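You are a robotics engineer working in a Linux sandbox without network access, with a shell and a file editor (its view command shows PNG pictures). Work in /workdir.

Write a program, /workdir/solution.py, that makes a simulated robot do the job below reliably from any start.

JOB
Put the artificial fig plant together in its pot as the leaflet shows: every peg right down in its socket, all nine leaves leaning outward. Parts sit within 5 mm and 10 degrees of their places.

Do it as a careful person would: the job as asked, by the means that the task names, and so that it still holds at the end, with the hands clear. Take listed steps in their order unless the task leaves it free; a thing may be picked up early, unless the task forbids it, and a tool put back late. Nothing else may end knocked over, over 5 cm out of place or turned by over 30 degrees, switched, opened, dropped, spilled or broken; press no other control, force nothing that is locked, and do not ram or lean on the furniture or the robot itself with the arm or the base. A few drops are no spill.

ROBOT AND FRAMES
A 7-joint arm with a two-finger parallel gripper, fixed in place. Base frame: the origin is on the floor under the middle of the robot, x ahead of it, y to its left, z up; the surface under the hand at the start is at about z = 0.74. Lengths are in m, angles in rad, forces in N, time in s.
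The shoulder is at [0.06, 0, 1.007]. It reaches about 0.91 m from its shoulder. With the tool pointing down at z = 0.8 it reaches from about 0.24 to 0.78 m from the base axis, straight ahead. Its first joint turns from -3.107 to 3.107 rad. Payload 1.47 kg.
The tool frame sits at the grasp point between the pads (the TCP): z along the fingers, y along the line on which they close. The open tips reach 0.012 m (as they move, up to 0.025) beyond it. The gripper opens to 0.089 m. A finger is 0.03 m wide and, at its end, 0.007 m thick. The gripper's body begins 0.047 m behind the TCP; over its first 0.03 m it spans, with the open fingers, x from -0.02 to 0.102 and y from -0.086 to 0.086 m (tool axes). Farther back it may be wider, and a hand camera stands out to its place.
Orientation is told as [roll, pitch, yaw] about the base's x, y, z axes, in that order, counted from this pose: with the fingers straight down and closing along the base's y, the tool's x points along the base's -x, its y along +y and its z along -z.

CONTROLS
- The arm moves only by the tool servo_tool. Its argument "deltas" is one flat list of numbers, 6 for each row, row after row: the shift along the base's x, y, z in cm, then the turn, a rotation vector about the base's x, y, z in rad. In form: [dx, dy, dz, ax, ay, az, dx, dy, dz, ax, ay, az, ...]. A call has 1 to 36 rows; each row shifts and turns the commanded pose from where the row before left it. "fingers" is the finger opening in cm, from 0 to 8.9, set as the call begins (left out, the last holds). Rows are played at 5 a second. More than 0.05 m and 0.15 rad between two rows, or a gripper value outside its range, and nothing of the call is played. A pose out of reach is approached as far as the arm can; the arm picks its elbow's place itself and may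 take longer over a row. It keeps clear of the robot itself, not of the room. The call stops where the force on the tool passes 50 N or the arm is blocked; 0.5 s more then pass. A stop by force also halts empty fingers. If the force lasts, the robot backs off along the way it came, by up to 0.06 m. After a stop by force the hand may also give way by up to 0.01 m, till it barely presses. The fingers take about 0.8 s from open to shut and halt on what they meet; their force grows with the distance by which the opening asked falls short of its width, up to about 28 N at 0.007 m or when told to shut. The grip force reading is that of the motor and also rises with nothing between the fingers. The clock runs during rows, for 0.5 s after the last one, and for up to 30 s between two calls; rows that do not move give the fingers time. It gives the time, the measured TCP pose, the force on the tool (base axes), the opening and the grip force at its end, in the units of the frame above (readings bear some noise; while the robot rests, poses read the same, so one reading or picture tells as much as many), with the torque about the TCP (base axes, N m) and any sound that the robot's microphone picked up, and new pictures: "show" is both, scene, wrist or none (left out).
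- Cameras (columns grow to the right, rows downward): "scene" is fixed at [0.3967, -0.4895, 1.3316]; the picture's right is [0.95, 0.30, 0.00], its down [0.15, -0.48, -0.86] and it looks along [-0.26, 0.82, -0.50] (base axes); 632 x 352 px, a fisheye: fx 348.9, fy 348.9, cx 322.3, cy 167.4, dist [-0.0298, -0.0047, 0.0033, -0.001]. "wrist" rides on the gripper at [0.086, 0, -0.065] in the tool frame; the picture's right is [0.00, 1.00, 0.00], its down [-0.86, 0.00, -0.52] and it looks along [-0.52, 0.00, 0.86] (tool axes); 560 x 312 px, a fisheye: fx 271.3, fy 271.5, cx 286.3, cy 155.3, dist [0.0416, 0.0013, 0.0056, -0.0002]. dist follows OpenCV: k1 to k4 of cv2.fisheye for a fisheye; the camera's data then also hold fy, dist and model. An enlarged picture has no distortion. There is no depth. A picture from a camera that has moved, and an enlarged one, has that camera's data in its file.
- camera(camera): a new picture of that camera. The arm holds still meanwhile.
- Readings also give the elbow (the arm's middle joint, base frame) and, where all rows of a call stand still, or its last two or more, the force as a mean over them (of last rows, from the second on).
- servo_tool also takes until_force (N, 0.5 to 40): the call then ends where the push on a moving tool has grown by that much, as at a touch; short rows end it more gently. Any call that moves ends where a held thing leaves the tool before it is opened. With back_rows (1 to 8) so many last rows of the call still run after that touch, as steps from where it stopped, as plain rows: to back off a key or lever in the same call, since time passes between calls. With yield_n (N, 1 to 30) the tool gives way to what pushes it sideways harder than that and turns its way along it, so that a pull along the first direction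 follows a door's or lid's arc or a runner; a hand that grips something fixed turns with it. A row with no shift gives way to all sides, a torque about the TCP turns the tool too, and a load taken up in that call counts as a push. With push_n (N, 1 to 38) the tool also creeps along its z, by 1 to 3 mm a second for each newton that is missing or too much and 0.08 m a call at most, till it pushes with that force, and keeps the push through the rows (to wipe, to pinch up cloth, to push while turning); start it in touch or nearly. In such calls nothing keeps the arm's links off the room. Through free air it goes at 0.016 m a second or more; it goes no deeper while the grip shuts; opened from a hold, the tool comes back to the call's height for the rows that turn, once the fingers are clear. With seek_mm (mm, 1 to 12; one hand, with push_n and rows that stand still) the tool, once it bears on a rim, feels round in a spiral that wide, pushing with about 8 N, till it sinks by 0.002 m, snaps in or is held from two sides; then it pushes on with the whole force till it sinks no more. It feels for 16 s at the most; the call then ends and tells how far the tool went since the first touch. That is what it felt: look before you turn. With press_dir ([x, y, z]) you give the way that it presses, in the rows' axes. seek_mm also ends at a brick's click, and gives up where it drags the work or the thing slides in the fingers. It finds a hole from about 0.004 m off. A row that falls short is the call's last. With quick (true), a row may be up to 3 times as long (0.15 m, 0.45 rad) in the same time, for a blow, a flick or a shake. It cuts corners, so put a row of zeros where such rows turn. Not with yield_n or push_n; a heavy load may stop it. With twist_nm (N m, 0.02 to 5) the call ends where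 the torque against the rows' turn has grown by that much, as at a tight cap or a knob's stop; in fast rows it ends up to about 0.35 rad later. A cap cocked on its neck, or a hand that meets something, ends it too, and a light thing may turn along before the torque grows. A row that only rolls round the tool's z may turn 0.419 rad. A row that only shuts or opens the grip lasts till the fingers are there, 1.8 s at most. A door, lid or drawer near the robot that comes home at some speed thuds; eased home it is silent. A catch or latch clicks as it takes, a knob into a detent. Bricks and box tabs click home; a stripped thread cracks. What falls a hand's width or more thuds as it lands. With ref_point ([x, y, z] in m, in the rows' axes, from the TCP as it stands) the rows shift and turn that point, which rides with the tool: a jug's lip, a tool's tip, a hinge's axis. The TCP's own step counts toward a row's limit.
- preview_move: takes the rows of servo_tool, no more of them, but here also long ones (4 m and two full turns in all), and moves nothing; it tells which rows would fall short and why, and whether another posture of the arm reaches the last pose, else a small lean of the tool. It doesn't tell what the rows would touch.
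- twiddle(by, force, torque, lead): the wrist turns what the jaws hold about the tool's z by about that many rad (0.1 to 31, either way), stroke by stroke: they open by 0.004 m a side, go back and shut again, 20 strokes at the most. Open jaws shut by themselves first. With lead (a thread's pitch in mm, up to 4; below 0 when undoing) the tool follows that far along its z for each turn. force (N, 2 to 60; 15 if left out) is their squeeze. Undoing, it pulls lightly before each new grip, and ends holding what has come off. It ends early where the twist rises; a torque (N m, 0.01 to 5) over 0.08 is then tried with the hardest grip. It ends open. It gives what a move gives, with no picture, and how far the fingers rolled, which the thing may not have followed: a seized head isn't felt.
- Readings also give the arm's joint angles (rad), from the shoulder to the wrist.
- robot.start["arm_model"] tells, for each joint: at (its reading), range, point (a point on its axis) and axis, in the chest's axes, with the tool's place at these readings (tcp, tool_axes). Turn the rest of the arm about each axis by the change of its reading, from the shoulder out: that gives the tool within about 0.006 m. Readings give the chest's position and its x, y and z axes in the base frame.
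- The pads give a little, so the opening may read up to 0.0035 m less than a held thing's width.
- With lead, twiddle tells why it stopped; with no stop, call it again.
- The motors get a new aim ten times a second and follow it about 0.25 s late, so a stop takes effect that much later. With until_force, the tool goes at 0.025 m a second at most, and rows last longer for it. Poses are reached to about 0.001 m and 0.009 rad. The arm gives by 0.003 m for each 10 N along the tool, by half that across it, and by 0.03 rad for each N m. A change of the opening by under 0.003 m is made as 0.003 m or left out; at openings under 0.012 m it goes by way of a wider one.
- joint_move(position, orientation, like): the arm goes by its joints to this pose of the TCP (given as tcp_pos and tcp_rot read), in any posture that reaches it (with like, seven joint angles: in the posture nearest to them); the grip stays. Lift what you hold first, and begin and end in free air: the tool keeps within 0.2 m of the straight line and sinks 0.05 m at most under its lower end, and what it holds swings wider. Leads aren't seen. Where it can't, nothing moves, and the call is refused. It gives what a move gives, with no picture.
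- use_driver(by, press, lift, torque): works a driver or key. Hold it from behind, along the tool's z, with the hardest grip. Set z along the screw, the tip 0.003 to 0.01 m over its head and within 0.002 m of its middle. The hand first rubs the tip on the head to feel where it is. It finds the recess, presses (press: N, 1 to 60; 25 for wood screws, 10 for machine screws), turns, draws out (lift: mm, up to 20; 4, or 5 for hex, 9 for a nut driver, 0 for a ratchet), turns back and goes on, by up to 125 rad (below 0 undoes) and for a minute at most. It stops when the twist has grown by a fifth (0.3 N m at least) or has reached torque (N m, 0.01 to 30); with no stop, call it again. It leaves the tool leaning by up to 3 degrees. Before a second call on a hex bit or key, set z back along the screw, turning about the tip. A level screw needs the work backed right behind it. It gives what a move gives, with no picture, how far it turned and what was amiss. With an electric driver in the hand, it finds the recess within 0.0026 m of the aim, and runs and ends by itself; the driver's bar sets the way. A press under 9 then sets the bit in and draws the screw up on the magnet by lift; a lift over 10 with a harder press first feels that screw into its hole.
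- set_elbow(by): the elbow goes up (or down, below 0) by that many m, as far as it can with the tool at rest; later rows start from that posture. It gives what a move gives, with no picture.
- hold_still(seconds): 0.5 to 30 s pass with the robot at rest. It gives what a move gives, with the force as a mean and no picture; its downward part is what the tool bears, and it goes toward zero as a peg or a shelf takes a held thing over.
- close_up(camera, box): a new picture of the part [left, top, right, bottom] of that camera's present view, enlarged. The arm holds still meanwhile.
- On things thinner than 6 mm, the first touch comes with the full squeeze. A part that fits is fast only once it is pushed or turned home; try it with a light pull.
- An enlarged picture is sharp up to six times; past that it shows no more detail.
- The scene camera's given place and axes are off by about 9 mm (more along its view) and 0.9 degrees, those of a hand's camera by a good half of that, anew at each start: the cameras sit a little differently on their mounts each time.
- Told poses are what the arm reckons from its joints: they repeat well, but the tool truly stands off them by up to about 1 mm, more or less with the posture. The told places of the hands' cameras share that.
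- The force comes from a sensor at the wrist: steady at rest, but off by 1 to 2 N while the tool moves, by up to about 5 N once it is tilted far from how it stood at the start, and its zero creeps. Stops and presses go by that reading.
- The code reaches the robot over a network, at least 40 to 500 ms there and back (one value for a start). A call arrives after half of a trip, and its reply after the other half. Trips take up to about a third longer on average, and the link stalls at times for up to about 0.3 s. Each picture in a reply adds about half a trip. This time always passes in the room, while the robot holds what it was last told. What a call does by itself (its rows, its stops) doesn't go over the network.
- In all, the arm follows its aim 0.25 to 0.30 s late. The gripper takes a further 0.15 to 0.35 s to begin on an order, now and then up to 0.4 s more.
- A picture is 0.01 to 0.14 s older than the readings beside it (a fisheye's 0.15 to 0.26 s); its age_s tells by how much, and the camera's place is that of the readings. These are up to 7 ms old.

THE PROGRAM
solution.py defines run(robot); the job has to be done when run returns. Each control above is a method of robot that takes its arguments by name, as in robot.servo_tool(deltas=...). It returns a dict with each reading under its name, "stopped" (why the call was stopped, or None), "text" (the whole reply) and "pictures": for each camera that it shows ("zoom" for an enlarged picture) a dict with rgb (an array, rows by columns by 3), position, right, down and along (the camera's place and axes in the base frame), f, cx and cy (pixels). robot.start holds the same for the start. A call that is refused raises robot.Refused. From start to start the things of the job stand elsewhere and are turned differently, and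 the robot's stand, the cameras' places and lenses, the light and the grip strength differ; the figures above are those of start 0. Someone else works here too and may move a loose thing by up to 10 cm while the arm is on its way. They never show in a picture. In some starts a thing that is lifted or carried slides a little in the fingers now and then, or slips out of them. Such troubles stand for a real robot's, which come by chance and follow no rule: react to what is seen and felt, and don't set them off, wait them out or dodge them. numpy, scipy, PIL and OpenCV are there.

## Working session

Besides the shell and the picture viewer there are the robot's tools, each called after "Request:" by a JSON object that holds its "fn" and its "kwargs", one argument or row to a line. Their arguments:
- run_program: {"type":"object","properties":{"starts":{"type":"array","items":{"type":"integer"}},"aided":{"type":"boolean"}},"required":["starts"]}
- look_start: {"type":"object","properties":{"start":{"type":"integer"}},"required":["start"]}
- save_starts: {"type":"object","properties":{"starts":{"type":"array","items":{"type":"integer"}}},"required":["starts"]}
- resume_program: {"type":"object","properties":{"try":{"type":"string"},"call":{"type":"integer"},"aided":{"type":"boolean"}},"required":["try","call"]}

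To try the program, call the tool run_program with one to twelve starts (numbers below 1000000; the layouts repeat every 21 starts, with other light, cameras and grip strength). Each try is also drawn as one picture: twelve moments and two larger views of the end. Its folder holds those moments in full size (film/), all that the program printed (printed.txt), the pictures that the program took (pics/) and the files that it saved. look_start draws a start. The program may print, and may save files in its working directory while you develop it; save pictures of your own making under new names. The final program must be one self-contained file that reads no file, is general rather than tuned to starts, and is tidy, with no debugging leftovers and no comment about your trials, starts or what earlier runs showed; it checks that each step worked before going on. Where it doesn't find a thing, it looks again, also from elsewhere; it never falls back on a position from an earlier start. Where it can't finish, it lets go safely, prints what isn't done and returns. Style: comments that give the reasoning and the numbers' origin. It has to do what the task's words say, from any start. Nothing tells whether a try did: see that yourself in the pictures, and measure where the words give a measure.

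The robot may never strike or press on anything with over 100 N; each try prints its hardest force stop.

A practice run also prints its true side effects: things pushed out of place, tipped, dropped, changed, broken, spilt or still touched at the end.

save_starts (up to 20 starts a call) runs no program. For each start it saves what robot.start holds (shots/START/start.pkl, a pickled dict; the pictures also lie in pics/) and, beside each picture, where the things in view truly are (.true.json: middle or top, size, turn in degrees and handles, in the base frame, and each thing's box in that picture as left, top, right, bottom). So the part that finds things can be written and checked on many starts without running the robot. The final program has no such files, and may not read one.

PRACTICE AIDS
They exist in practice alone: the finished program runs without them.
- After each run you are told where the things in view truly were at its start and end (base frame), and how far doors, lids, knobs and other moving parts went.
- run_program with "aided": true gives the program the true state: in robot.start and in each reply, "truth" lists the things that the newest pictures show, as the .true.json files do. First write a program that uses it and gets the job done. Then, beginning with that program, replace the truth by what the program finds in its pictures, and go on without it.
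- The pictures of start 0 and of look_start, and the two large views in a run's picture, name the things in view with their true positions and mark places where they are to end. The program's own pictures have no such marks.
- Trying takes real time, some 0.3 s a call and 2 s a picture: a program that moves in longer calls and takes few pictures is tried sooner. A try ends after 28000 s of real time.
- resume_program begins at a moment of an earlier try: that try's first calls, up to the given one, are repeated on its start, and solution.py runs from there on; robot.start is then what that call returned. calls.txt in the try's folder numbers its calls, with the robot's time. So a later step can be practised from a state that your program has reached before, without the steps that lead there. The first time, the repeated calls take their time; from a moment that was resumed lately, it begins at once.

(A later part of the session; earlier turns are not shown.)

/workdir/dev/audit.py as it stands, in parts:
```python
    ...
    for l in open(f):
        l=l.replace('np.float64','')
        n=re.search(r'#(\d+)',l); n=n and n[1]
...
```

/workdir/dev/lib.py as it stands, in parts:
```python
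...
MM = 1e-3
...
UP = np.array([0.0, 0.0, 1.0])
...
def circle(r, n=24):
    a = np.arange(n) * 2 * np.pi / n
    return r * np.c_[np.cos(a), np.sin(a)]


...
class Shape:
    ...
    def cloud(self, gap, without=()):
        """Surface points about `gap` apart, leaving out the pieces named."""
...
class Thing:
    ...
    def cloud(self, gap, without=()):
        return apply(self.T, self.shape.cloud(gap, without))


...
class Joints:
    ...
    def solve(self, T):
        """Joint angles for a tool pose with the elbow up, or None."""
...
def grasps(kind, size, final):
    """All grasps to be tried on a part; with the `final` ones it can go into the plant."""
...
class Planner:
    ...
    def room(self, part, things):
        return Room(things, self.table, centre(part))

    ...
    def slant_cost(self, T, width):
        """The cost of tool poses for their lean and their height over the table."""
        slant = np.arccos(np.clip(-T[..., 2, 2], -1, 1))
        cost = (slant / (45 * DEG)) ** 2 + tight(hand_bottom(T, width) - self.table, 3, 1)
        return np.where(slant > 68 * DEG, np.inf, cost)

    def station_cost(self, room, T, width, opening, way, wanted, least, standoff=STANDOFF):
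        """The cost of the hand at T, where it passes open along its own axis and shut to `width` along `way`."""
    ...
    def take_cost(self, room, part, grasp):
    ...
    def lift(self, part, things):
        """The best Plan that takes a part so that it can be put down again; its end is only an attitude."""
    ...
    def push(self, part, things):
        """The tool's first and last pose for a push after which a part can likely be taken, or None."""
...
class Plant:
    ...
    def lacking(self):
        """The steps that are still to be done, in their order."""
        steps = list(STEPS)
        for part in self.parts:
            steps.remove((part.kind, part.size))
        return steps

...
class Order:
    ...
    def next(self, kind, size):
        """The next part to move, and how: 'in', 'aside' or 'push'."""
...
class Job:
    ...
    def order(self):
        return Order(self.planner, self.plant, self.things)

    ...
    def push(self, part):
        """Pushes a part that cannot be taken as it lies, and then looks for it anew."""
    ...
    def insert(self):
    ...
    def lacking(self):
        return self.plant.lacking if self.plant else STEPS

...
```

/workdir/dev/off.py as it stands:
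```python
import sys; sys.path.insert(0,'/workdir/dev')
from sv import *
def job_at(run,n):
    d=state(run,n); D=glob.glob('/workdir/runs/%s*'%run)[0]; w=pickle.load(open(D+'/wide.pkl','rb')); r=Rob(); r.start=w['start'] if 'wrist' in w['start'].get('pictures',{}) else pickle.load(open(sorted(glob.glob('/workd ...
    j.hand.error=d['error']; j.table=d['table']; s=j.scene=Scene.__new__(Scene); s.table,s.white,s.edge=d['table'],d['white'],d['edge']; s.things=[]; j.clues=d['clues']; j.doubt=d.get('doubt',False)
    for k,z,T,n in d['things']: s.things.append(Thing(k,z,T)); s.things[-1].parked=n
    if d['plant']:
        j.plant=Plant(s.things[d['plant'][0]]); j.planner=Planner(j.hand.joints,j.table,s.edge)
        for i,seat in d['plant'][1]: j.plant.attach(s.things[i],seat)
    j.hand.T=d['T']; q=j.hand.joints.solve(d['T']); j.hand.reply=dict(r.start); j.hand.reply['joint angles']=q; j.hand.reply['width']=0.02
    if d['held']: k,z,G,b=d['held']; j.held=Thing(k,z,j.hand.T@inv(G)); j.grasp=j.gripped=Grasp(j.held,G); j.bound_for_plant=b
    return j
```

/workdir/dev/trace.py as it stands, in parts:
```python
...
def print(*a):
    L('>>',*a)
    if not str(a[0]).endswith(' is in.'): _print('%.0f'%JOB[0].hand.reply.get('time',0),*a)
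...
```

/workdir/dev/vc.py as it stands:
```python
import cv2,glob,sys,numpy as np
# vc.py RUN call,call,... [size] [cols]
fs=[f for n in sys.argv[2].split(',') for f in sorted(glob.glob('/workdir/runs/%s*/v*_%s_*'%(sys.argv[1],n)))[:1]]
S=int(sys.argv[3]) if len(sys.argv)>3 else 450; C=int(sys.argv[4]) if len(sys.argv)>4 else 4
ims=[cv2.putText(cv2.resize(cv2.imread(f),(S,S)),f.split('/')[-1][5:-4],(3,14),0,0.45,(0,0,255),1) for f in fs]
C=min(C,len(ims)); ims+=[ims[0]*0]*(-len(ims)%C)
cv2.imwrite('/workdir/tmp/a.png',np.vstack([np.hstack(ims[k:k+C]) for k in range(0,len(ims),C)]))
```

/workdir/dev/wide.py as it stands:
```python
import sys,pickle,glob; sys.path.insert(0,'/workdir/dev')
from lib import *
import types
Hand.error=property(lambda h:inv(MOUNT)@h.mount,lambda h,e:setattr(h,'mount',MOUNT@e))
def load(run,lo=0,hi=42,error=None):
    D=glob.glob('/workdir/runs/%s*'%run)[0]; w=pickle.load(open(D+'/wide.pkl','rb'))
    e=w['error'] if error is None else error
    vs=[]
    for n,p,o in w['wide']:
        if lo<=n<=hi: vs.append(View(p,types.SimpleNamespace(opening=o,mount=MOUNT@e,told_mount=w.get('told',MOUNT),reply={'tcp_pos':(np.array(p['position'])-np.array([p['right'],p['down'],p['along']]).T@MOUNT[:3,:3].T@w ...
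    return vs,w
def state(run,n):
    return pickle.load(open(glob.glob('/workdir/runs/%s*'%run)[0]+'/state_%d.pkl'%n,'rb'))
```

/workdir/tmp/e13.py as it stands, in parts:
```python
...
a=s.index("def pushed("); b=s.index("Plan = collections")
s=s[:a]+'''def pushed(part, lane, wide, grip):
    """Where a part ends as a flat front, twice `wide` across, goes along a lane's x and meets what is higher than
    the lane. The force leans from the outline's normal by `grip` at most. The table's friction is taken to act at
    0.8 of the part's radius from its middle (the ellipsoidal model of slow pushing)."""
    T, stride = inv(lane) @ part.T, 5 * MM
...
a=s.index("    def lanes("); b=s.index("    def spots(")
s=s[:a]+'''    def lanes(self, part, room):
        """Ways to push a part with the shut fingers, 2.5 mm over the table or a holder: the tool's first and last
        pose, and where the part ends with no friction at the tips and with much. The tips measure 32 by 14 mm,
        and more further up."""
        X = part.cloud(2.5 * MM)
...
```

```bash
cd /workdir && R=$(ls runs | grep -E '^03[2689]'); (python dev/sv.py $(echo "$R" | awk 'NR%2') > tmp/sv_a.txt 2>&1 &  python dev/sv.py $(echo "$R" | awk 'NR%2==0') > tmp/sv_b.txt 2>&1; wait); cat tmp/sv_a.txt tmp/sv_b.txt | sed 's/edge \[[^]]*\] \[[^]]*\]//; s/np.float64//g' | cut -c1-220
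```

```text
032_start100 22 views 23s  ['long trunk [0.386 0.215] 16mm'] weak []
032_start102 20 views 19s  ['medium trunk [0.398 0.438] 13mm'] weak []
032_start78 20 views 23s  [] weak []
032_start97 20 views 28s  ['medium trunk [0.371 0.248] 13mm'] weak [('holder', (0.53))]
036_start106 22 views 22s  ['long trunk [0.361 0.007] 15mm', 'medium trunk [0.274 0.224] 14mm'] weak []
036_start110 18 views 21s  ['long trunk [-0.054  0.586] 15mm', 'medium trunk [0.059 0.438] 12mm', 'short trunk [0.014 0.73 ] 13mm'] weak []
036_start115 22 views 20s  ['long trunk [0.689 0.357] 16mm'] weak [('holder', (0.64)), ('holder', (0.6))]
036_start117 22 views 18s  [] weak []
038_start110 18 views 19s  ['long trunk [-0.054  0.586] 14mm', 'medium trunk [0.059 0.438] 12mm', 'short trunk [0.014 0.73 ] 12mm'] weak []
038_start120 18 views 22s  ['long trunk [0.267 0.415] 15mm', 'medium trunk [0.344 0.321] 14mm'] weak []
038_start122 22 views 23s  ['long trunk [0.36  0.031] 15mm'] weak []
038_start124 20 views 24s  ['long trunk [0.452 0.139] 14mm', 'medium trunk [0.44  0.245] 14mm'] weak []
039_start126 22 views 28s  ['long trunk [0.354 0.009] 15mm'] weak []
039_start128 22 views 23s  ['medium trunk [0.462 0.1  ] 12mm'] weak []
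039_start130 22 views 25s  ['long trunk [0.37  0.052] 16mm', 'short trunk [0.337 0.61 ] 13mm'] weak [('holder', (0.62))]
039_start132 22 views 25s  ['long trunk [0.388 0.425] 16mm', 'medium trunk [0.456 0.23 ] 12mm'] weak [('holder', (0.63))]
032_start101 22 views 26s  ['medium trunk [0.513 0.139] 14mm', 'bud [ 0.43 -0.5 ] 6mm'] weak []
032_start103 22 views 23s  ['long trunk [0.452 0.139] 15mm', 'medium trunk [0.44  0.245] 12mm'] weak []
032_start96 24 views 22s  ['long trunk [0.598 0.042] 14mm', 'medium trunk [0.362 0.442] 14mm'] weak []
032_start98 22 views 18s  ['medium trunk [0.348 0.412] 13mm'] weak []
036_start109 22 views 22s  ['short trunk [0.337 0.61 ] 13mm'] weak []
036_start111 22 views 21s  ['long trunk [0.388 0.425] 15mm', 'medium trunk [0.456 0.23 ] 13mm', 'bud [ 0.458 -0.433] 7mm'] weak []
036_start116 22 views 23s  [] weak []
036_start118 19 views 25s  ['medium trunk [0.372 0.248] 12mm'] weak []
038_start119 20 views 20s  ['long trunk [0.636 0.205] 15mm', 'medium trunk [0.349 0.411] 13mm'] weak []
038_start121 24 views 22s  ['long trunk [0.386 0.215] 16mm', 'medium trunk [0.344 0.475] 12mm'] weak []
038_start123 22 views 21s  [] weak [('holder', (0.64))]
038_start125 24 views 28s  ['long trunk [ 0.513 -0.094] 16mm'] weak []
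039_start127 24 views 22s  ['long trunk [0.361 0.007] 14mm', 'medium trunk [0.274 0.224] 13mm'] weak []
039_start129 17 views 24s  ['short trunk [0.299 0.444] 18mm'] weak [('short trunk', (0.64))]
039_start131 17 views 26s  ['long trunk [-0.054  0.586] 16mm'] weak []
039_start133 22 views 20s  ['long trunk [0.359 0.187] 16mm'] weak []
```

```bash
cd /workdir && dev/lg 039_start133 "#(2[5-8][0-9]) " 230 | grep -v '@' | tail -32; python dev/vc.py 039_start133 270,274,277,279 400 4; ls runs/039_start133 | grep -E '^v.*_2[67][0-9]_'
```

```text
 307.8 #251 servo 11 {} p [0.3942,0.2294,0.9818] F [0.2,-0.4,0.0] w 0.0 q [0.3,-0.24,0.26,2.24,0.12,1.13,-1.45]
 311.0 #254 servo 11 {} p [0.4665,0.2174,0.9819] F [-0.1,-0.5,-0.2] w 0.0 q [0.18,-0.08,0.3,2.09,0.05,1.08,-0.44]
 314.1 #257 servo 11 {} p [0.4917,0.1493,0.9817] F [0.1,-0.3,0.7] w 0.0 q [0.07,-0.09,0.26,2.11,-0.0,1.07,0.49]
 317.3 #259 joint 0 {} p [0.4461,0.0937,0.9817] F [0.6,-0.1,-0.4] w 0.0 q [0.24,-0.25,0.03,2.26,-0.05,1.13,1.49] like [-0.03,0.0,0.03,-0.0,0.01,0.0,-0.01]
 319.5 #261 servo 3 {} p [0.4463,0.0938,0.9819] F [0.6,-0.1,-0.1] w 0.0 q [0.24,-0.25,0.03,2.26,-0.05,1.13,1.49]
 320.9 #263 joint 0 {} p [0.375,0.1056,0.9819] F [0.0,-0.4,0.1] w 0.0 q [0.34,-0.45,0.0,2.42,-0.03,1.21,2.6] like [-0.0,-0.0,0.0,0.0,-0.0,-0.01,-0.0]
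 323.2 #265 servo 3 {} p [0.3746,0.1044,0.982] F [0.4,-0.5,0.1] w 0.0 q [0.34,-0.45,0.0,2.42,-0.03,1.21,2.6]
 324.6 #266 things holder [ 0.47 -0.266 0.752] 0; holder [0.589 0.383 0.751] 0; leaflet [ 0.782 -0.216 0.875] 0; large leaf [0.618 0.258 0.75 ] 45; medium leaf [ 0.574 -0.128 0.744] 54; medium leaf [ 0.597 -0.28 0.745] 54; small l
 324.6 #266 TAKE long trunk [0.448 0.185 0.751] tilt 70 False
 324.6 #268 servo 13 {'fingers': 3.16} p [0.3936,0.1247,0.8625] F [0.4,-0.7,0.3] w 0.032 q [0.49,-0.23,-0.05,2.62,-0.27,0.74,1.55]
 330.5 #270 fit long trunk r6.0 a 0.96 [1.02,-1.87,1.36,0.37,0.02,0.2]
 330.5 #271 servo 1 {} p [0.3935,0.1244,0.8903] F [0.1,-0.2,0.1] w 0.032 q [0.49,-0.3,-0.05,2.59,-0.25,0.83,1.53]
 331.9 #272 joint 0 {} p [0.4613,0.1678,0.8901] F [0.2,-0.7,0.5] w 0.032 q [0.49,-0.03,-0.03,2.32,-0.23,0.83,1.54] like [0.02,0.0,-0.01,-0.0,0.0,0.0,0.0]
 333.1 #274 servo 5 {'fingers': 3.16} p [0.4612,0.1677,0.8302] F [0.0,-0.4,0.2] w 0.032 q [0.48,0.09,-0.03,2.38,-0.28,0.65,1.59]
 334.8 #275 fit long trunk r4.0 a 0.93 [0.94,0.91] [0.06,-0.13,0.1,-0.05,0.04,0.05]
 334.8 #276 servo 7 {'until_force': 10} p [0.4643,0.1618,0.8011] F [-0.1,-0.4,0.4] w 0.032 q [0.47,0.16,-0.04,2.4,-0.3,0.57,1.61]
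 337.5 #277 fit long trunk r2.0 a 0.96 [0.96,1.0] [0.05,0.16,0.02,0.04,-0.02,-0.03]
 337.5 #278 servo 5 {'until_force': 10} p [0.4663,0.1609,0.7852] F [0.3,-0.6,0.6] w 0.032 q [0.47,0.21,-0.05,2.4,-0.32,0.52,1.62]
 339.6 #279 fit long trunk r1.5 a 0.96 [0.96,0.36] [-0.07,0.02,-0.05,0.0,-0.01,-0.01]
 339.6 #279 >> Setback: the long trunk has moved.
 339.6 #279 SEARCH 
 339.6 #280 servo 6 {} p [0.4607,0.1661,0.8302] F [0.2,-0.4,0.0] w 0.032 q [0.48,0.09,-0.03,2.38,-0.28,0.66,1.59]
 341.7 #281 servo 1 {'fingers': 0.0} p [0.4614,0.1661,0.8316] F [0.4,-0.3,3.1] w 0.0 q [0.48,0.09,-0.03,2.38,-0.28,0.66,1.59]
 343.2 #283 servo 13 {} p [0.4516,0.154,0.8652] F [0.3,-0.6,-0.1] w 0.0 stopped in row 3: the held thing left the tool; the commande q [0.47,-0.01,-0.04,2.38,-0.21,0.79,1.81]
 344.4 #283 things holder [ 0.47 -0.266 0.752] 0; holder [0.589 0.383 0.751] 0; leaflet [ 0.782 -0.216 0.875] 0; large leaf [0.618 0.258 0.75 ] 45; medium leaf [ 0.574 -0.128 0.744] 54; medium leaf [ 0.597 -0.28 0.745] 54; small l
 344.4 #283 >> Setback: the arm stopped short.
 344.4 #283 REVIEW
 344.4 #285 servo 10 {} p [0.4577,0.0232,0.9712] F [0.1,0.2,0.1] w 0.0 q [0.25,-0.28,-0.2,2.32,0.0,1.05,2.23]
 347.2 #288 servo 15 {} p [0.5721,0.0422,0.9709] F [0.3,-0.3,0.3] w 0.0 q [0.27,0.19,-0.23,1.79,0.09,1.22,0.63]
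v030_270_take_long_trunk.jpg
v031_275_take_long_trunk.jpg
v032_277_take_long_trunk.jpg
v033_279_take_long_trunk.jpg
```

```bash
cd /workdir && python dev/vc.py 039_start133 275,277,279 480 3; cat src/c_arm.py | sed -n 75,210p
```

```text
        return np.concatenate([np.linspace(a, b, n) for a, b, n in zip(chain, chain[1:], (2, 7, 3))])


def told_pose(reply):
    return pose(Rotation.from_euler('xyz', reply['tcp_rot']).as_matrix() @ DOWN, reply['tcp_pos'])


def between(A, B, f):
    return pose(rot(rotvec(B[:3, :3] @ A[:3, :3].T) * f) @ A[:3, :3], A[:3, 3] + (B[:3, 3] - A[:3, 3]) * f)


def rows(poses):
    """The servo's rows that lead from each pose to the next."""
    return np.ravel([np.r_[(B[:3, 3] - A[:3, 3]) * 100, rotvec(B[:3, :3] @ A[:3, :3].T)]
                     for A, B in zip(poses, poses[1:])]).tolist()


class Hand:
    """Moves the tool and takes pictures. T is the tool's pose: the joint readings are coarse (0.7 mm), so it
    comes from the camera's place in the last picture and the shifts commanded since."""

    def __init__(self, robot):
        self.robot, self.reply = robot, robot.start
        self.joints = Joints(robot.start)
        self.mount = self.told_mount = MOUNT  # the camera's pose on the tool: truly, and as the pictures' data have it
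        self.lens = View(robot.start['pictures']['wrist'], self)
        self.read_mount([self.lens])

    @property
    def opening(self):
        return self.reply['width']

    @property
    def q(self):
        return np.array(self.reply['joint angles'])

    @property
    def force(self):
        return np.array(self.reply['wrist_force'])

    def note(self, reply, aim, rested):
        """Takes in a reply, and tells whether the tool got to its aim. Without a rest it may still be lagging."""
        self.reply = reply
        within = (5 * MM, 0.03) if rested else (15 * MM, 0.12)
        arrived = not reply['stopped'] and np.less(apart(told_pose(reply), aim), within).all()
        self.T = aim if arrived else told_pose(reply)
        return arrived

    def go(self, T, step=0.045, swing=0.14, rest=0, opening=None, **how):
        """Goes straight to a pose in rows of the servo, then stands for `rest` rows."""
        distance, angle = apart(self.T, T)
        count = int(np.ceil(max(distance / step, angle / swing) - 1e-6))
        poses = [between(self.T, T, k / count) for k in range(count)] + [T] * (rest + 1)
        if opening is not None:
            how['fingers'] = float(opening * 100)
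        for first in range(0, len(poses) - 1, 36):
            part = poses[first:first + 37]
            if not self.note(self.robot.servo_tool(deltas=rows(part), **how), part[-1], part[-1] is part[-2]):
                return False
        return True

    def can_go(self, T):
        """Asks the robot, which knows its own body, whether the straight way to a pose stays in reach."""
        return 'fall short' not in self.robot.preview_move(deltas=rows([self.T, T]))['text']

    def grip(self, opening):
        self.go(self.T, rest=1, opening=opening)
        return self.opening

    def repose(self, T, q):
        """Goes to a pose by the joints, and ends in the posture q."""
        angles = Rotation.from_matrix(T[:3, :3] @ DOWN).as_euler('xyz')
        return self.note(self.robot.joint_move(position=T[:3, 3].tolist(), orientation=angles.tolist(),
                                               like=q.tolist()), T, False)

    def look(self, at=None, margin=0.0):
        """A wrist picture; enlarged round the points `at` (base frame) and `margin` metres more, if given."""
        if at is None:
            reply = self.robot.camera(camera='wrist')
        else:
            X = apply(inv(self.T @ self.mount), np.atleast_2d(at))
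            u = np.clip(self.lens.pixels(X), 0, self.lens.size)
            # Past six times (94 px of the fisheye picture) an enlargement shows no more detail.
            side = np.clip(np.ptp(u, axis=0).max() + 2 * margin / norm(X).min() * self.lens.f[0], 94, self.lens.size[1])
            corner = np.clip((u.min(0) + u.max(0) - side) / 2, 0, self.lens.size - side)
            reply = self.robot.close_up(camera='wrist', box=np.r_[corner, corner + side].astype(int).tolist())
        view = View(next(iter(reply['pictures'].values())), self)
        self.T = view.tool
        return view

    def read_mount(self, views):
        """Finds the camera's told place on the tool, up to the latest view. The pictures' data also stand about 1 mm
        sideways of the tool's readings; that is told apart by views with the tool turned differently."""
        A = np.concatenate([np.c_[view.tool[:3, :3], np.eye(3, 2)] for view in views] + [0.3 * np.eye(5)[3:]])
        b = np.concatenate([view.told[:3, 3] - view.reading for view in views] + [np.zeros(2)])
        self.told_mount = pose(MOUNT[:3, :3], np.linalg.lstsq(A, b, rcond=None)[0][:3])
        for view in views:
            view.place(self)
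        self.T = views[-1].tool

    def calibrate(self, views, sights=(), reach=14 * MM, renew=()):
        """Finds how the camera truly sits, from the fingers' outlines in the views and from upright things seen
        from several sides. sights: (thing, its views). The views in `renew` take on the result."""
        links = [(view, FINGER, lambda x, F=F: inv(self.mount @ twist(x[:6])) @ F, np.zeros((0, 3, 3)))
                 for view in views for F in view.fingers()]
        for k, (thing, its_views) in enumerate(sights, 1):
            links += [(view, thing.shape, lambda x, tool=view.tool, T=thing.T, k=k:
                       inv(tool @ self.mount @ twist(x[:6])) @ T @ twist(x[6 * k:6 * k + 6]), view.screen([]))
                      for view in its_views]
        # The mount is off by about 6 mm and half a degree; the fingers alone leave 2 mm of that.
        sigma = [2 if sights else 6] * 3 + [0.5] * 3 + [3, 3, 3, 0.1, 0.1, 1] * len(sights)
        x, traces = align(links, np.multiply(sigma, ([MM] * 3 + [DEG] * 3) * (len(sights) + 1)), reach,
                          starts=16 if sights else 300, count=400)
        self.mount = self.mount @ twist(x[:6])
        for k, (thing, _) in enumerate(sights, 1):
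            thing.T = thing.T @ twist(x[6 * k:6 * k + 6])
        for view in renew:
            view.place(self)
        return agreement(traces)

    def locate_camera(self):
        """The first calibration, on the open fingers. Most of their edges run lengthwise and fit wherever the mesh
        is slid to, so it sets out from several places along them."""
        trials = []
        for slide in (0, -10, 10, -20, 20):
            self.mount = shift(z=slide * MM) @ MOUNT
            trials.append((self.calibrate([self.lens]) - 0.002 * abs(slide), self.mount))
        self.mount = max(trials, key=lambda trial: trial[0])[1]


def viewpoint(target, distance, heading, slant, above=0.0):
    """The tool's pose that puts the camera at a distance from a target, facing along `heading` and `slant` from
    straight down, with the target `above` rad from the picture's middle towards the fingers."""
    R = (turn(z=heading) @ turn(y=above + 31.13 * DEG - slant))[:3, :3] @ DOWN
    ray = np.array([np.cos(heading) * np.sin(slant), np.sin(heading) * np.sin(slant), -np.cos(slant)])
    return pose(R, target - ray * distance - R @ MOUNT[:3, 3])
```

View /workdir/tmp/a.png

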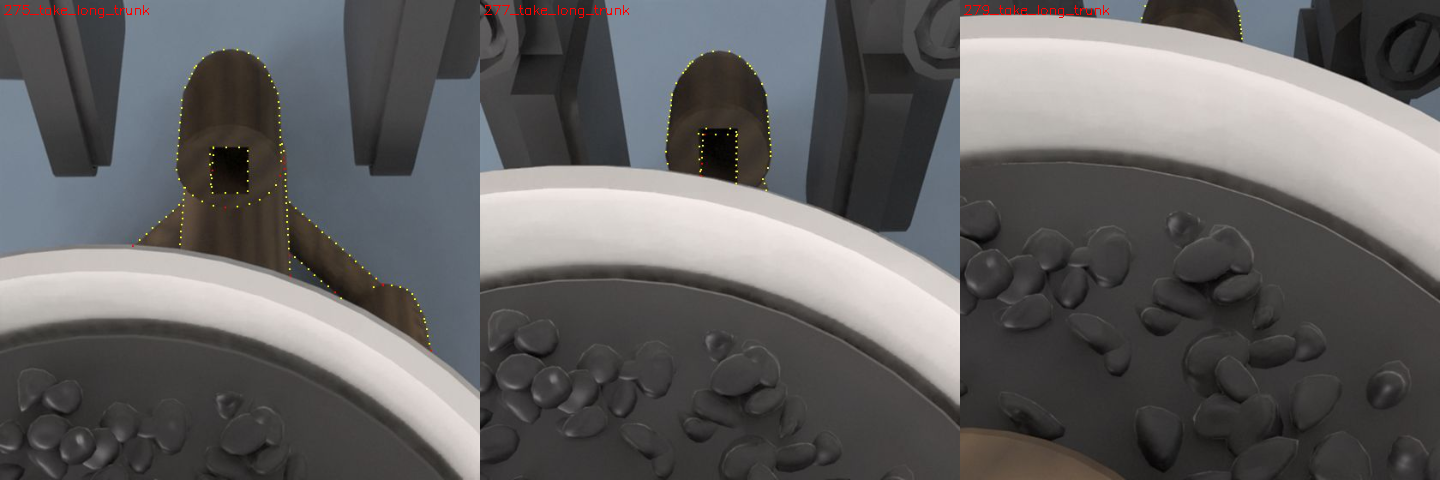

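```bash
cd /workdir && sed -n 1,75p src/c_arm.py; cat src/d_room.py; sed -n '/^class Order/,$p' src/g_plant.py
```

```text
# ---------------------------------------------------------------- the arm

class Setback(Exception):
    """A step did not go as planned; the caller looks again and tries anew."""


class Joints:
    """The arm's kinematics, from robot.start['arm_model']."""
    SPARE = 0.08  # rad kept from each joint's end

    def __init__(self, start):
        model = start['arm_model']
        chest = pose(np.array(start['chest axes']).T, start['chest position'])
        self.zero = np.array(model['at'])
        self.low, self.high = np.array(model['range']).T + [[self.SPARE], [-self.SPARE]]
        self.low[3] = 0.42  # the elbow is offset: the arm is longest at 0.39 rad, and folds the other way below that
        self.points = apply(chest, np.array(model['point']))
        self.axes = unit(np.array(model['axis']) @ chest[:3, :3].T)
        self.tool = pose(told_pose(start)[:3, :3], apply(chest, np.array(model['tcp'])))
        self.barred = []  # tool poses that proved out of reach, mostly as the arm keeps clear of its own stand

    def forward(self, q):
        """The tool's pose, and a point on each joint's axis with its direction."""
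        R, t, points, axes = np.eye(3), np.zeros(3), [], []
        for point, axis, angle in zip(self.points, self.axes, q - self.zero):
            points.append(R @ point + t)
            axes.append(R @ axis)
            R = R @ rot(axis * angle)
            t = points[-1] - R @ point
        return pose(R, t) @ self.tool, np.array(points), np.array(axes)

    def solve(self, T):
        """Joint angles for a tool pose with the elbow up, or None."""
        if any(np.less(apart(T, barred), (0.05, 12 * DEG)).all() for barred in self.barred):
            return None
        q = np.array([bearing(T[:3, 3] - 0.25 * T[:3, 2] - self.points[1]), 0.2, 0, 1.7, 0, 1.3, 0])
        R = self.forward(q)[0][:3, :3]
        axis = np.cross(R[:, 2], T[:3, 2])
        R = rot(unit(axis) * np.arctan2(norm(axis), R[:, 2] @ T[:3, 2])) @ R
        q[6] = np.arctan2(T[:3, 0] @ R[:, 1], T[:3, 0] @ R[:, 0])
        found = self.track(T, q, 5)
        if found is None and abs(q[6]) > 2.4:  # near the last joint's end: try its other end
            found = self.track(T, np.r_[q[:6], -q[6]], 5)
        return found

    def track(self, T, q, pulls=0):
        """Joint angles for a tool pose by the least change from q, as the servo takes them, or None. The first
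        `pulls` steps also draw the elbow upright."""
        if norm(T[:3, 3] - 0.25 * T[:3, 2] - self.points[1]) > 0.74:  # the wrist is beyond the stretched arm
            return None
        q = np.clip(q, self.low, self.high)
        for count in range(40):
            now, points, axes = self.forward(q)
            miss = np.r_[T[:3, 3] - now[:3, 3], 0.3 * cv2.Rodrigues(T[:3, :3] @ now[:3, :3].T)[0][:, 0]]
            if norm(miss) < 0.5 * MM and count > pulls:
                return q
            J = np.r_[np.cross(axes, now[:3, 3] - points).T, 0.3 * axes.T]
            wish = np.array([0, 0, -0.4 * q[2] * (count < pulls), 0, 0, 0, 0])
            for _ in range(2):  # a joint at its end is left out and the others make up for it
                step = wish + J.T @ np.linalg.solve(J @ J.T + 1e-4 * np.eye(6), miss - J @ wish)
                stuck = (q >= self.high) & (step > 0) | (q <= self.low) & (step < 0)
                if not stuck.any():
                    break
                J[:, stuck] = 0
            q = np.clip(q + step * min(1, 0.5 / (np.abs(step).max() + 1e-9)), self.low, self.high)
        return None

    def links(self, q):
        """Centres of balls, 0.06 m in radius, that cover the arm from the elbow to the wrist."""
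        tool, points, axes = self.forward(q)
        bend = points[4] - axes[4] * ((points[4] - points[3]) @ axes[4])
        chain = [points[3], bend, points[4], apply(tool, UP * -0.25)]
        return np.concatenate([np.linspace(a, b, n) for a, b, n in zip(chain, chain[1:], (2, 7, 3))])


# ---------------------------------------------------------------- keeping clear

class Room:
    """Points on the things that the hand must keep off: 7 mm apart, and 1 mm apart close round `focus`."""

    def __init__(self, things, table, focus=None):
        self.table = table
        self.far = np.concatenate([t.cloud(7 * MM) for t in things] + [np.zeros((1, 3))])
        self.tree = cKDTree(self.far)
        self.near = self.far[:0]
        if focus is not None:
            close = [t.cloud(MM) for t in things if norm(t.cloud(7 * MM) - focus).min() < 0.04]
            self.near = np.concatenate([self.near] + [X[norm(X - focus) < 0.04] for X in close])
            distance = norm(self.far - focus)
            self.far = self.far[(distance > 0.038) & (distance < 0.45)]

    def gap(self, T, opening, most):
        """The hand's clearance, up to `most`. Between the sparse points a corner may reach 3 mm deeper."""
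        most = hand_gap(apply(inv(T), self.far), opening, most + 3 * MM) - 3 * MM
        return hand_gap(apply(inv(T), self.near), opening, most)

    def distance(self, X):
        """How far some points stay from the things, up to 0.1 m."""
        return np.min(self.tree.query(X, distance_upper_bound=0.1)[0], initial=0.1)

    def admits(self, links, slack=0.0):
        return self.distance(links) > 0.075 - slack and links[:, 2].min() > self.table + 0.08 - slack


class Router:
    """Finds ways through free air for the hand, with its opening and its load (points in the tool's axes).
    Both stay over the height `floor`, except on their way up or down. edge: the table's outline."""

    def __init__(self, joints, room, opening, load=None, floor=0.0, edge=None):
        self.joints, self.room, self.opening = joints, room, opening
        self.load, self.floor, self.edge = load, floor, edge

    def clear(self, T, q, margin, climbing=False):
        floor = max(self.room.table, 0 if climbing else self.floor) + margin
        if self.load is not None:
            X = apply(T, self.load)
            if X[:, 2].min() < floor or self.room.distance(X) < margin + 4 * MM:
                return False
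        return (hand_bottom(T, self.opening) >= floor and self.room.gap(T, self.opening, margin + MM) >= margin
                and self.room.admits(self.joints.links(q), max(-margin, 0)))

    def posture(self, T, margin):
        """The joint angles for a pose, or None if it is out of reach or not free."""
        q = self.joints.solve(T)
        return q if q is not None and self.clear(T, q, margin) else None

    def straight(self, A, q, B, first, last):
        """The joint angles at the end of a straight move, or None if it is not free. The margin begins as `first`,
        which is below zero for a climb from among things, and grows by a fifth of the way gone, up to `last`."""
        if self.joints.track(B, q) is None:
            return None
        distance, angle = apart(A, B)
        for f in np.linspace(0, 1, int(max(distance / 0.02, angle / 0.1)) + 2)[1:]:
            T = between(A, B, f)
            q = self.joints.track(T, q)
            if q is None or not self.clear(T, q, min(first + f * distance / 5, last), first < 0):
                return None
        return q

    @staticmethod
    def exits(T, height):
        """Poses at a height to climb to: right over T or aside, at first towards the robot, as the arm reaches
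        less far up there. For the same reason the last ones lean the wrist that way."""
        if height <= T[2, 3]:
            return [T]
        ways = [(0, 0, 0)] + [(way, aside, 0) for way in (0, 60, -60, 120, -120, 180) for aside in (0.06, 0.12, 0.2)]
        ways += [(0, aside, 25) for aside in (0, 0.06, 0.12)]
        back = bearing(T[:3, 3]) + np.pi
        return [shift(*T[:2, 3], height) @ turn(z=back + way * DEG) @ shift(aside) @ turn(y=tilt * DEG)
                @ turn(z=-back - way * DEG) @ pose(T[:3, :3]) for way, aside, tilt in ways]

    def rise(self, T, q, height, slack=MM):
        """A way up to a height, with room to spare if possible: the pose and the posture there, or None."""
        if height <= T[2, 3]:
            return T, q
        for margin, B in itertools.product((15 * MM, -slack), self.exits(T, height)):
            end = self.straight(T, q, B, -slack, margin)
            if end is not None:
                return B, end
        return None

    def hazard(self, *poses):
        """How exposed the load is to bouncing off the table, should it slip on the way along some poses. A part
        bounces by about 0.04 m and 0.4 of its fall. Where that is no concern, the shorter way is better."""
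        X = np.array([apply(T, self.load.mean(0)) for T in poses])
        P = np.linspace(X[:-1], X[1:], 6)
        inland = np.maximum([[inside(self.edge, p) for p in row] for row in P], 0)
        return (np.exp(-inland / (0.04 + 0.4 * (P[..., 2] - self.room.table))).mean(0) + 0.02) @ norm(X[1:] - X[:-1])

    def climbs(self, A, q, B, heights, slack):
        """Ways up from A to each of the heights, best first. A load bound for B is kept low and inland."""
        if self.load is not None:
            ways = [(self.hazard(A, U, shift(z=max(height - B[2, 3], 0)) @ B, B), height, U)
                    for height in heights for U in self.exits(A, height)]
            for _, height, U in sorted(ways, key=lambda way: way[0]):
                end = q if U is A else self.straight(A, q, U, -MM, 15 * MM)
                if end is not None:
                    yield (U, end), height
        for height in heights:
            yield self.rise(A, q, height, slack), height

    def across(self, qa, qb):
        """Whether the way is free on which all joints turn evenly. A few spot checks come first, to save time."""
        postures = np.linspace(qa, qb, int(np.abs(qb - qa).max() / 0.04) + 2)[1:]
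        return all(self.clear(self.joints.forward(q)[0], q, 25 * MM) for q in np.r_[postures[::-6], postures])

    def route(self, A, qa, B):
        """The stages of a way from A to B, short of the last one, which is straight; None if there is no way.
        Under the servo the elbow wanders sideways, where it could brush the plant, so long ways go up, across
        by the joints and down. A stage is a pose with its posture, or with None if it is straight."""
        qb = self.joints.solve(B)
        if qb is None:
            return None
        end = self.straight(A, qa, B, 8 * MM, 8 * MM) if apart(A, B)[0] < 0.2 else None
        if end is not None and norm(self.joints.links(end) - self.joints.links(qb)).max() < 0.025:
            if np.abs(end - qb)[4:].max() < 0.5:
                return []
        heights = self.room.table + np.array([0, 0.15, 0.22, 0.29, 0.35, 0.41, 0.47])
        # After a mishap the hand may seem to be caught, and has to get out all the same.
        slack = next((s for s in (MM, 5 * MM) if any(self.rise(A, qa, height, s) for height in heights[4:])), 25 * MM)
        descent = functools.lru_cache()(lambda height: self.rise(B, qb, height))
        for up, height in self.climbs(A, qa, B, heights, slack):
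            down = up and descent(height)
            if down and self.across(up[1], down[1]):
                # In stages this short, the tool strays by 3 cm at most and rolls by less than half a turn.
                count = int((np.abs(down[1] - up[1]) / (0.6, 0.6, 0.6, 0.6, 1, 1, 3)).max()) + 1
                postures = np.linspace(up[1], down[1], count + 1)[1:-1]
                return [(up[0], None)] + [(self.joints.forward(q)[0], q) for q in postures] + [down]
        return None if end is None else []
class Order:
    """Decides which part is moved next: into the plant, or first aside, or pushed to where it can be taken."""
    EASY = 4.0  # a plan that costs more is not used if there is a way round it

    def __init__(self, planner, plant, things):
        self.planner, self.plant, self.things = planner, plant, things
        self.loose = [t for t in things if (t.kind, t.size) in STEPS and t not in plant.parts]

    def without(self, *gone):
        return [t for t in self.things if t not in gone]

    def into_plant(self, part, *gone):
        return self.planner.direct(part, self.without(part, *gone), self.plant.places(part))

    def aside(self, part, *gone):
        return self.planner.lift(part, self.without(part, *gone))

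    def later(self, part, T):
        """The cost of taking a part that lies at T into the plant when its turn comes."""
        plant = self.plant.before(part)
        fixed = [t for t in self.things if t not in self.loose + self.plant.parts + [part]] + plant.parts
        plan = self.planner.direct(part.at(T), fixed, plant.places(part), good=1.5)
        if plan:
            return plan.cost
        plan = self.planner.lift(part.at(T), fixed)  # it will have to be put down once more
        return 10 + (plan.cost if plan else 20)

    def freeing(self, part, depth=2):
        """The plan that sets a part aside, or else a neighbour that is in its way."""
        near = sorted((t for t in self.loose if t is not part and norm(t.middle - part.T[:3, 3]) < 0.2),
                      key=lambda t: norm(t.cloud(7 * MM) - part.T[:3, 3]).min())
        over = [t for t in near if lies_over(t, part)]
        own = self.aside(part)
        if own and (not depth or not over and own.cost < 2 * self.EASY):
            return own
        for other in (over or near[:3]) if depth else ():
            helped = self.aside(part, other)
            if over or helped and (not own or helped.cost < own.cost - 1):
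                plan = self.freeing(other, depth - 1)
                if plan:
                    return plan
        return own

    def next(self, kind, size):
        """The next part to move, and how: 'in', 'aside' or 'push'."""
        axis = self.plant.pot.T[:2, 3]
        due = sorted((t for t in self.loose if (t.kind, t.size) == (kind, size)), key=lambda t: norm(t.T[:2, 3] - axis))
        plans = [plan for plan in map(self.into_plant, due) if plan]
        ready = [plan for plan in plans if plan.cost < self.EASY and not any(
            lies_over(t, plan.part) for t in self.loose if t is not plan.part)]
        if ready and kind == 'leaf':
            # Leaves spread over the table, so what they would put out of reach is moved while there is room.
            for part in self.loose:
                near = part is not ready[0].part and norm(part.T[:2, 3] - axis) < 0.3 and not part.parked
                if near and self.later(part, part.T) > self.EASY:
                    plan = self.freeing(part)
                    if plan is None:
                        return part, 'push'
                    if not plan.part.parked:
                        return plan.part, 'aside'
        if ready:
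            return ready[0].part, 'in'
        for part in due:
            plan = part.parked < 3 and self.freeing(part)
            if plan and plan.part.parked < 3:
                return plan.part, 'aside'
        if plans:
            return min(plans, key=lambda plan: plan.cost).part, 'in'
        return min(due, key=lambda part: part.parked), 'push'
```

```bash
cd /workdir && dev/lg 039_start130 "DROP|Setback|PUSH|TAKE" | uniq -f2 | tail -12 | head -6;  dev/lg 039_start130 "things" 900 | tail -1; ls runs/039_start130/state*| tr '\n' ' '; dev/lg 039_start130 "DROP" | tail -2
```

```text
 548.3 #398 PUSH large leaf [0.819 0.274 0.768] tilt 149
 557.4 #402 >> Setback: no way to move the large leaf.
 557.4 #402 PUSH large leaf [0.82 0.273 0.768] tilt 149
 566.9 #406 >> Setback: no way to move the large leaf.
 566.9 #406 PUSH large leaf [0.819 0.273 0.768] tilt 149
 575.9 #410 >> Setback: no way to move the large leaf.
 453.4 #364 things holder [0.478 0.352 0.751] 0; holder [ 0.465 -0.272 0.751] 0; leaflet [ 0.83 -0.154 0.875] 0; medium leaf [ 0.546 -0.361 0.798] 3; medium leaf [ 0.555 -0.281 0.798] 3; small leaf [ 0.527 -0.209 0.758] 64; small leaf [ 0.415 -0.299 0.796] 3; medium trunk [0.744 0.4 0.775] 1; short trunk [0.345 0.612 0.753] 65; bud [ 0.382 -0.36 0.784] 1; medium leaf [ 0.657 -0.225 0.743] 52; small leaf [ 0.391 -0.461 0.745] 61; large leaf [0.763 0.299 0.765] 149; missing []
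runs/039_start130/state_128.pkl runs/039_start130/state_158.pkl runs/039_start130/state_183.pkl runs/039_start130/state_210.pkl runs/039_start130/state_245.pkl runs/039_start130/state_281.pkl runs/039_start130/state_302.pkl runs/039_start130/state_313.pkl runs/039_start130/state_333.pkl runs/039_start130/state_347.pkl runs/039_start130/state_364.pkl runs/039_start130/state_78.pkl runs/039_start130/state_96.pkl  374.2 #299 >> DROP large leaf at [0.58,0.55] h 0.05 inland 0.11 axis 0.41
 415.6 #330 >> DROP large leaf at [0.63,0.36] h 0.23 inland 0.30 axis 0.24
```

```bash
cd /workdir && ls dev; cat > tmp/f4.py <<'EOF'
import sys; sys.path.insert(0,'/workdir/dev')
from off import *
def draw(j,extra=(),S=900):
    im=np.full((S,S,3),255,np.uint8); P=lambda X:np.c_[S/2-np.atleast_2d(X)[:,1]*S/1.7,S-20-np.atleast_2d(X)[:,0]*S/1.7-S/4].astype(np.int32)
    cv2.polylines(im,[P(j.scene.edge)],True,(200,100,0),1); cv2.circle(im,tuple(P(np.zeros(2))[0]),5,(0,0,0),-1)
    for t in j.things:
        col=dict(leaf=(0,150,0),trunk=(20,50,100),holder=(150,200,230),pot=(180,180,180),leaflet=(200,200,200)).get(t.kind,(0,0,0))
        for u in P(t.cloud(2.5*MM)): im[np.clip(u[1],0,S-1),np.clip(u[0],0,S-1)]=col
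        if t.kind=='leaf': cv2.circle(im,tuple(P(t.T[:3,3])[0]),3,(0,0,255),-1)
    for X,col in extra:
        for u in P(X): im[np.clip(u[1],0,S-1),np.clip(u[0],0,S-1)]=col
    return im
if __name__=='__main__':
    j=job_at(sys.argv[1],int(sys.argv[2])); cv2.imwrite('tmp/a.png',draw(j)[50:700])
    print(j.order().next(*j.lacking[0]))
EOF
python tmp/f4.py 039_start130 364
```

```text
aid.py
audit.py
base.py
build.py
data.py
dry.py
ed.py
eng.py
fin.py
inject.py
ins.py
insd.py
lg
lib.py
models.py
mont.py
off.py
opt.py
parts.py
rs.py
slide.py
sv.py
trace.py
vc.py
viz.py
vm.py
wide.py
(<lib.Thing object at 0x7ff2b4bfe780>, 'push')
```

View /workdir/tmp/a.png

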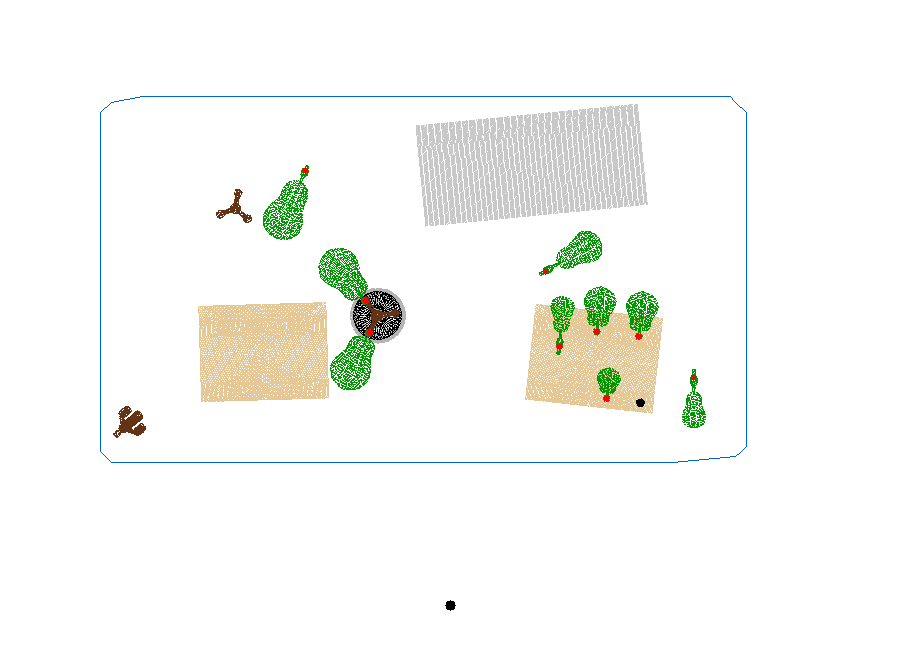

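```bash
cd /workdir && cat > tmp/f5.py <<'EOF'
import sys; sys.path.insert(0,'/workdir/dev')
from off import *
j=job_at(sys.argv[1],int(sys.argv[2])); part,how=j.order().next(*j.lacking[0]); P=j.planner
things=[t for t in j.things if t is not part]; room=P.room(part,things)
print(part.name,how,part.T.round(3))
c=collections.Counter()
for g in grasps(part.kind,part.size,False):
    T=part.T@g.G
    if P.slant_cost(T,g.width)==np.inf: c['slant']+=1; continue
    if j.hand.joints.solve(T) is None: c['reach']+=1; continue
    if g.own_cost==np.inf: c['own']+=1; continue
    if P.station_cost(room,T,g.width,g.opening,UP,4,0.5)==np.inf: c['station']+=1; continue
    if P.take_cost(room,part,g)==np.inf: c['rise']+=1; continue
    c['ok']+=1
print(c, P.lift(part,things))
t0=time.time(); print(P.push(part,things),time.time()-t0)
EOF
python tmp/f5.py 039_start130 364; dev/lg 039_start131 "DROP|Setback|PUSH|TAKE|PARK|truth medium leaf" | tail -62 | head -30; ls runs/039_start131/state*| tr '\n' ' '
```

```text
large leaf push [[-0.776  0.413 -0.477  0.82 ]
 [ 0.356  0.911  0.211  0.273]
 [ 0.521 -0.006 -0.853  0.766]
 [ 0.     0.     0.     1.   ]]
Counter({'slant': 3280, 'reach': 1056, 'station': 150, 'own': 14}) None
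None 5.790726184844971
 138.4 #112 TAKE long trunk [-0.05 0.577 0.759] tilt 0 True
 189.6 #147 TAKE medium leaf [0.575 0.31 0.766] tilt 4 False
 210.5 #163 PARK
 216.4 #167 >> DROP medium leaf at [0.57,0.01] h 0.11 inland 0.08 axis 0.42
 220.2 #170 >> Setback: the medium leaf slipped out of the fingers.
 240.5 #189 TAKE small leaf [0.41 0.236 0.75 ] tilt 66 False
 263.4 #206 PARK
 269.0 #209 >> DROP small leaf at [0.67,0.03] h 0.12 inland 0.11 axis 0.44
 272.4 #212 >> Setback: the small leaf slipped out of the fingers.
 292.3 #233 TAKE small leaf [0.446 0.111 0.75 ] tilt 63 False
 310.3 #247 PARK
 325.8 #257 TAKE large leaf [0.405 0.536 0.752] tilt 41 True
 366.4 #292 TAKE large leaf [0.153 0.71 0.766] tilt 4 True
 418.9 #330 TAKE large leaf [0.091 0.773 0.765] tilt 3 True
 465.6 #364 TAKE medium trunk [0.058 0.444 0.759] tilt 0 True
 512.1 #396 TAKE medium leaf [0.628 0.25 0.766] tilt 3 True
 555.6 #429 TAKE medium leaf [0.681 0.191 0.765] tilt 3 True
 578.2 #449 >> DROP medium leaf at [0.66,0.28] h 0.23 inland 0.30 axis 0.25
 581.8 #452 >> Setback: the medium leaf slipped out of the fingers.
 614.1 #477 TAKE medium leaf [0.604 0.229 0.765] tilt 60 False
 639.7 #495 PARK
 656.0 #505 TAKE medium leaf [ 0.6 -0.07 0.752] tilt 52 True
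 671.7 #520 >> DROP medium leaf at [0.64,-0.03] h 0.07 inland 0.10 axis 0.48
 675.0 #523 >> Setback: the medium leaf slipped out of the fingers.
 694.0 #543 TAKE medium leaf [ 0.567 -0.069 0.75 ] tilt 52 True
 717.6 #560 >> DROP medium leaf at [0.64,-0.01] h 0.14 inland 0.11 axis 0.46
 721.0 #563 >> Setback: the medium leaf slipped out of the fingers.
 739.8 #583 TAKE medium leaf [0.519 0.088 0.75 ] tilt 52 False
 759.8 #599 PARK
 771.3 #607 TAKE medium leaf [0.461 0.09 0.752] tilt 52 True
runs/039_start131/state_1011.pkl runs/039_start131/state_1040.pkl runs/039_start131/state_1073.pkl runs/039_start131/state_1102.pkl runs/039_start131/state_112.pkl runs/039_start131/state_147.pkl runs/039_start131/state_170.pkl runs/039_start131/state_189.pkl runs/039_start131/state_212.pkl runs/039_start131/state_233.pkl runs/039_start131/state_257.pkl runs/039_start131/state_292.pkl runs/039_start131/state_330.pkl runs/039_start131/state_364.pkl runs/039_start131/state_396.pkl runs/039_start131/state_429.pkl runs/039_start131/state_452.pkl runs/039_start131/state_462.pkl runs/039_start131/state_477.pkl runs/039_start131/state_505.pkl runs/039_start131/state_523.pkl runs/039_start131/state_543.pkl runs/039_start131/state_563.pkl runs/039_start131/state_583.pkl runs/039_start131/state_607.pkl runs/039_start131/state_61.pkl runs/039_start131/state_642.pkl runs/039_start131/state_673.pkl runs/039_start131/state_705.pkl runs/039_start131/state_735.pkl runs/039_start131/state_763.pkl runs/039_start131/state_795.pkl runs/039_start131/state_80.pkl runs/039_start131/state_823.pkl runs/039_start131/state_856.pkl runs/039_start131/state_885.pkl runs/039_start131/state_916.pkl runs/039_start131/state_947.pkl runs/039_start131/state_978.pkl 
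```

```bash
cd /workdir && dev/lg 039_start131 "DROP|Setback|PUSH|TAKE|PARK|truth medium leaf" | awk -F'#' '{split($2,a," "); if(a[1]>=607 && a[1]<760) print}' | cut -c1-110; python tmp/f4.py 039_start131 642
```

```text
 771.3 #607 TAKE medium leaf [0.461 0.09 0.752] tilt 52 True
 815.3 #642 PUSH medium leaf [ 0.499 -0.089 0.727] tilt 42
 837.0 #653 >> Setback: the medium leaf had to be pushed free.
 858.4 #673 PUSH medium leaf [ 0.521 -0.091 0.726] tilt 42
 884.0 #685 >> Setback: the medium leaf had to be pushed free.
 905.0 #705 PUSH medium leaf [ 0.524 -0.092 0.727] tilt 42
 925.6 #715 >> Setback: the medium leaf had to be pushed free.
 946.6 #735 PUSH medium leaf [ 0.536 -0.103 0.727] tilt 41
 961.4 #743 >> Setback: the medium leaf had to be pushed free.
(<lib.Thing object at 0x7fad63eff950>, 'push')
```

View /workdir/tmp/a.png

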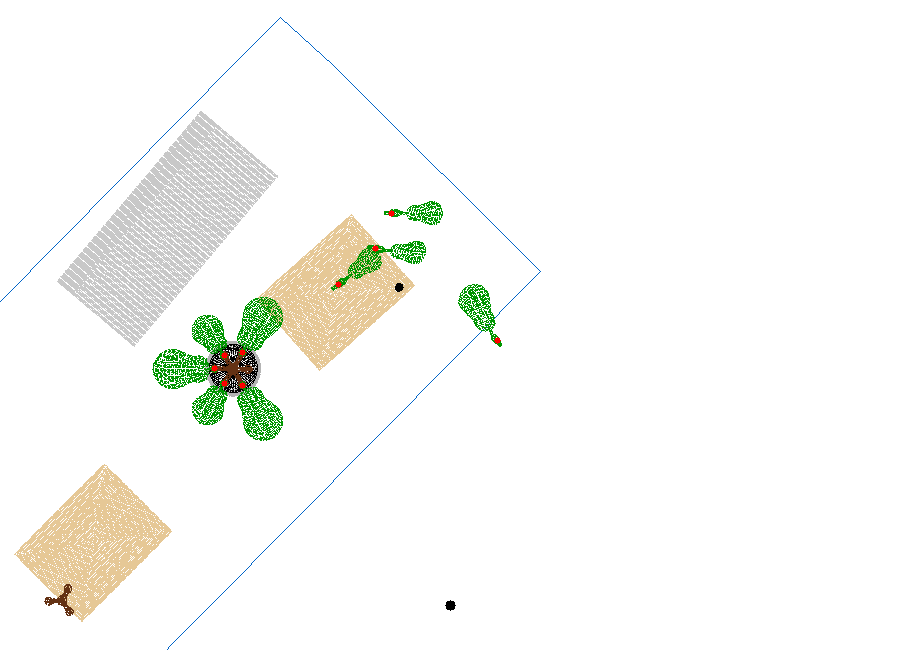

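```bash
cd /workdir && dev/lg 039_start128 "DROP|Setback|PUSH|TAKE|PARK" | cut -c1-110 | tail -32; ls runs/039_start128/state*| sed 's/.*state_//; s/.pkl//' | sort -n | tr '\n' ' '
```

```text
 248.3 #180 PARK
 269.2 #191 TAKE medium leaf [ 0.625 -0.246 0.754] tilt 40 False
 296.6 #211 PARK
 312.5 #221 TAKE large leaf [0.745 0.104 0.753] tilt 41 True
 356.9 #253 TAKE large leaf [0.587 0.287 0.766] tilt 4 True
 407.5 #286 TAKE large leaf [0.649 0.385 0.758] tilt 43 False
 433.1 #305 PARK
 449.7 #313 TAKE large leaf [0.711 0.27 0.755] tilt 40 True
 477.6 #333 >> DROP large leaf at [0.7,-0.06] h 0.23 inland 0.26 axis 0.15
 481.6 #336 >> Setback: the large leaf slipped out of the fingers.
 518.5 #366 TAKE large leaf [0.636 0.009 0.767] tilt 148 False
 542.5 #382 PARK
 568.1 #393 TAKE large leaf [0.726 0.213 0.756] tilt 41 True
 614.7 #426 TAKE medium trunk [0.459 0.105 0.759] tilt 0 True
 672.9 #465 TAKE medium leaf [ 0.562 -0.399 0.766] tilt 3 True
 722.4 #501 TAKE medium leaf [ 0.35 -0.45 0.752] tilt 52 True
 774.1 #534 TAKE medium leaf [ 0.59 -0.512 0.756] tilt 54 False
 801.1 #552 PARK
 818.4 #562 TAKE medium leaf [ 0.331 -0.59 0.753] tilt 52 True
 842.4 #579 >> DROP medium leaf at [0.42,-0.53] h 0.09 inland 0.13 axis 0.45
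 846.1 #582 >> Setback: the medium leaf slipped out of the fingers.
 864.0 #597 TAKE medium leaf [ 0.353 -0.55 0.755] tilt 131 False
 883.8 #613 PARK
 894.8 #618 >> DROP medium leaf at [0.3,-0.53] h 0.23 inland 0.03 axis 0.50
 899.1 #621 >> Setback: the medium leaf slipped out of the fingers.
1108.1 #798 TAKE medium leaf [0.51 0.052 0.804] tilt 157 False
1120.1 #806 >> Setback: not where it was: medium leaf.
1241.0 #905 TAKE medium leaf [0.511 0.047 0.806] tilt 163 False
1254.4 #913 >> Setback: not where it was: medium leaf.
1372.8 #1010 PUSH medium leaf [0.52 0.082 0.733] tilt 15
1384.4 #1016 >> Setback: not where it was: medium leaf.
1713.4 #1276 >> Setback: not found: medium leaf.
78 95 125 164 191 221 253 286 313 336 351 366 393 426 465 501 534 562 582 597 621 798 905 1010 1276 
```

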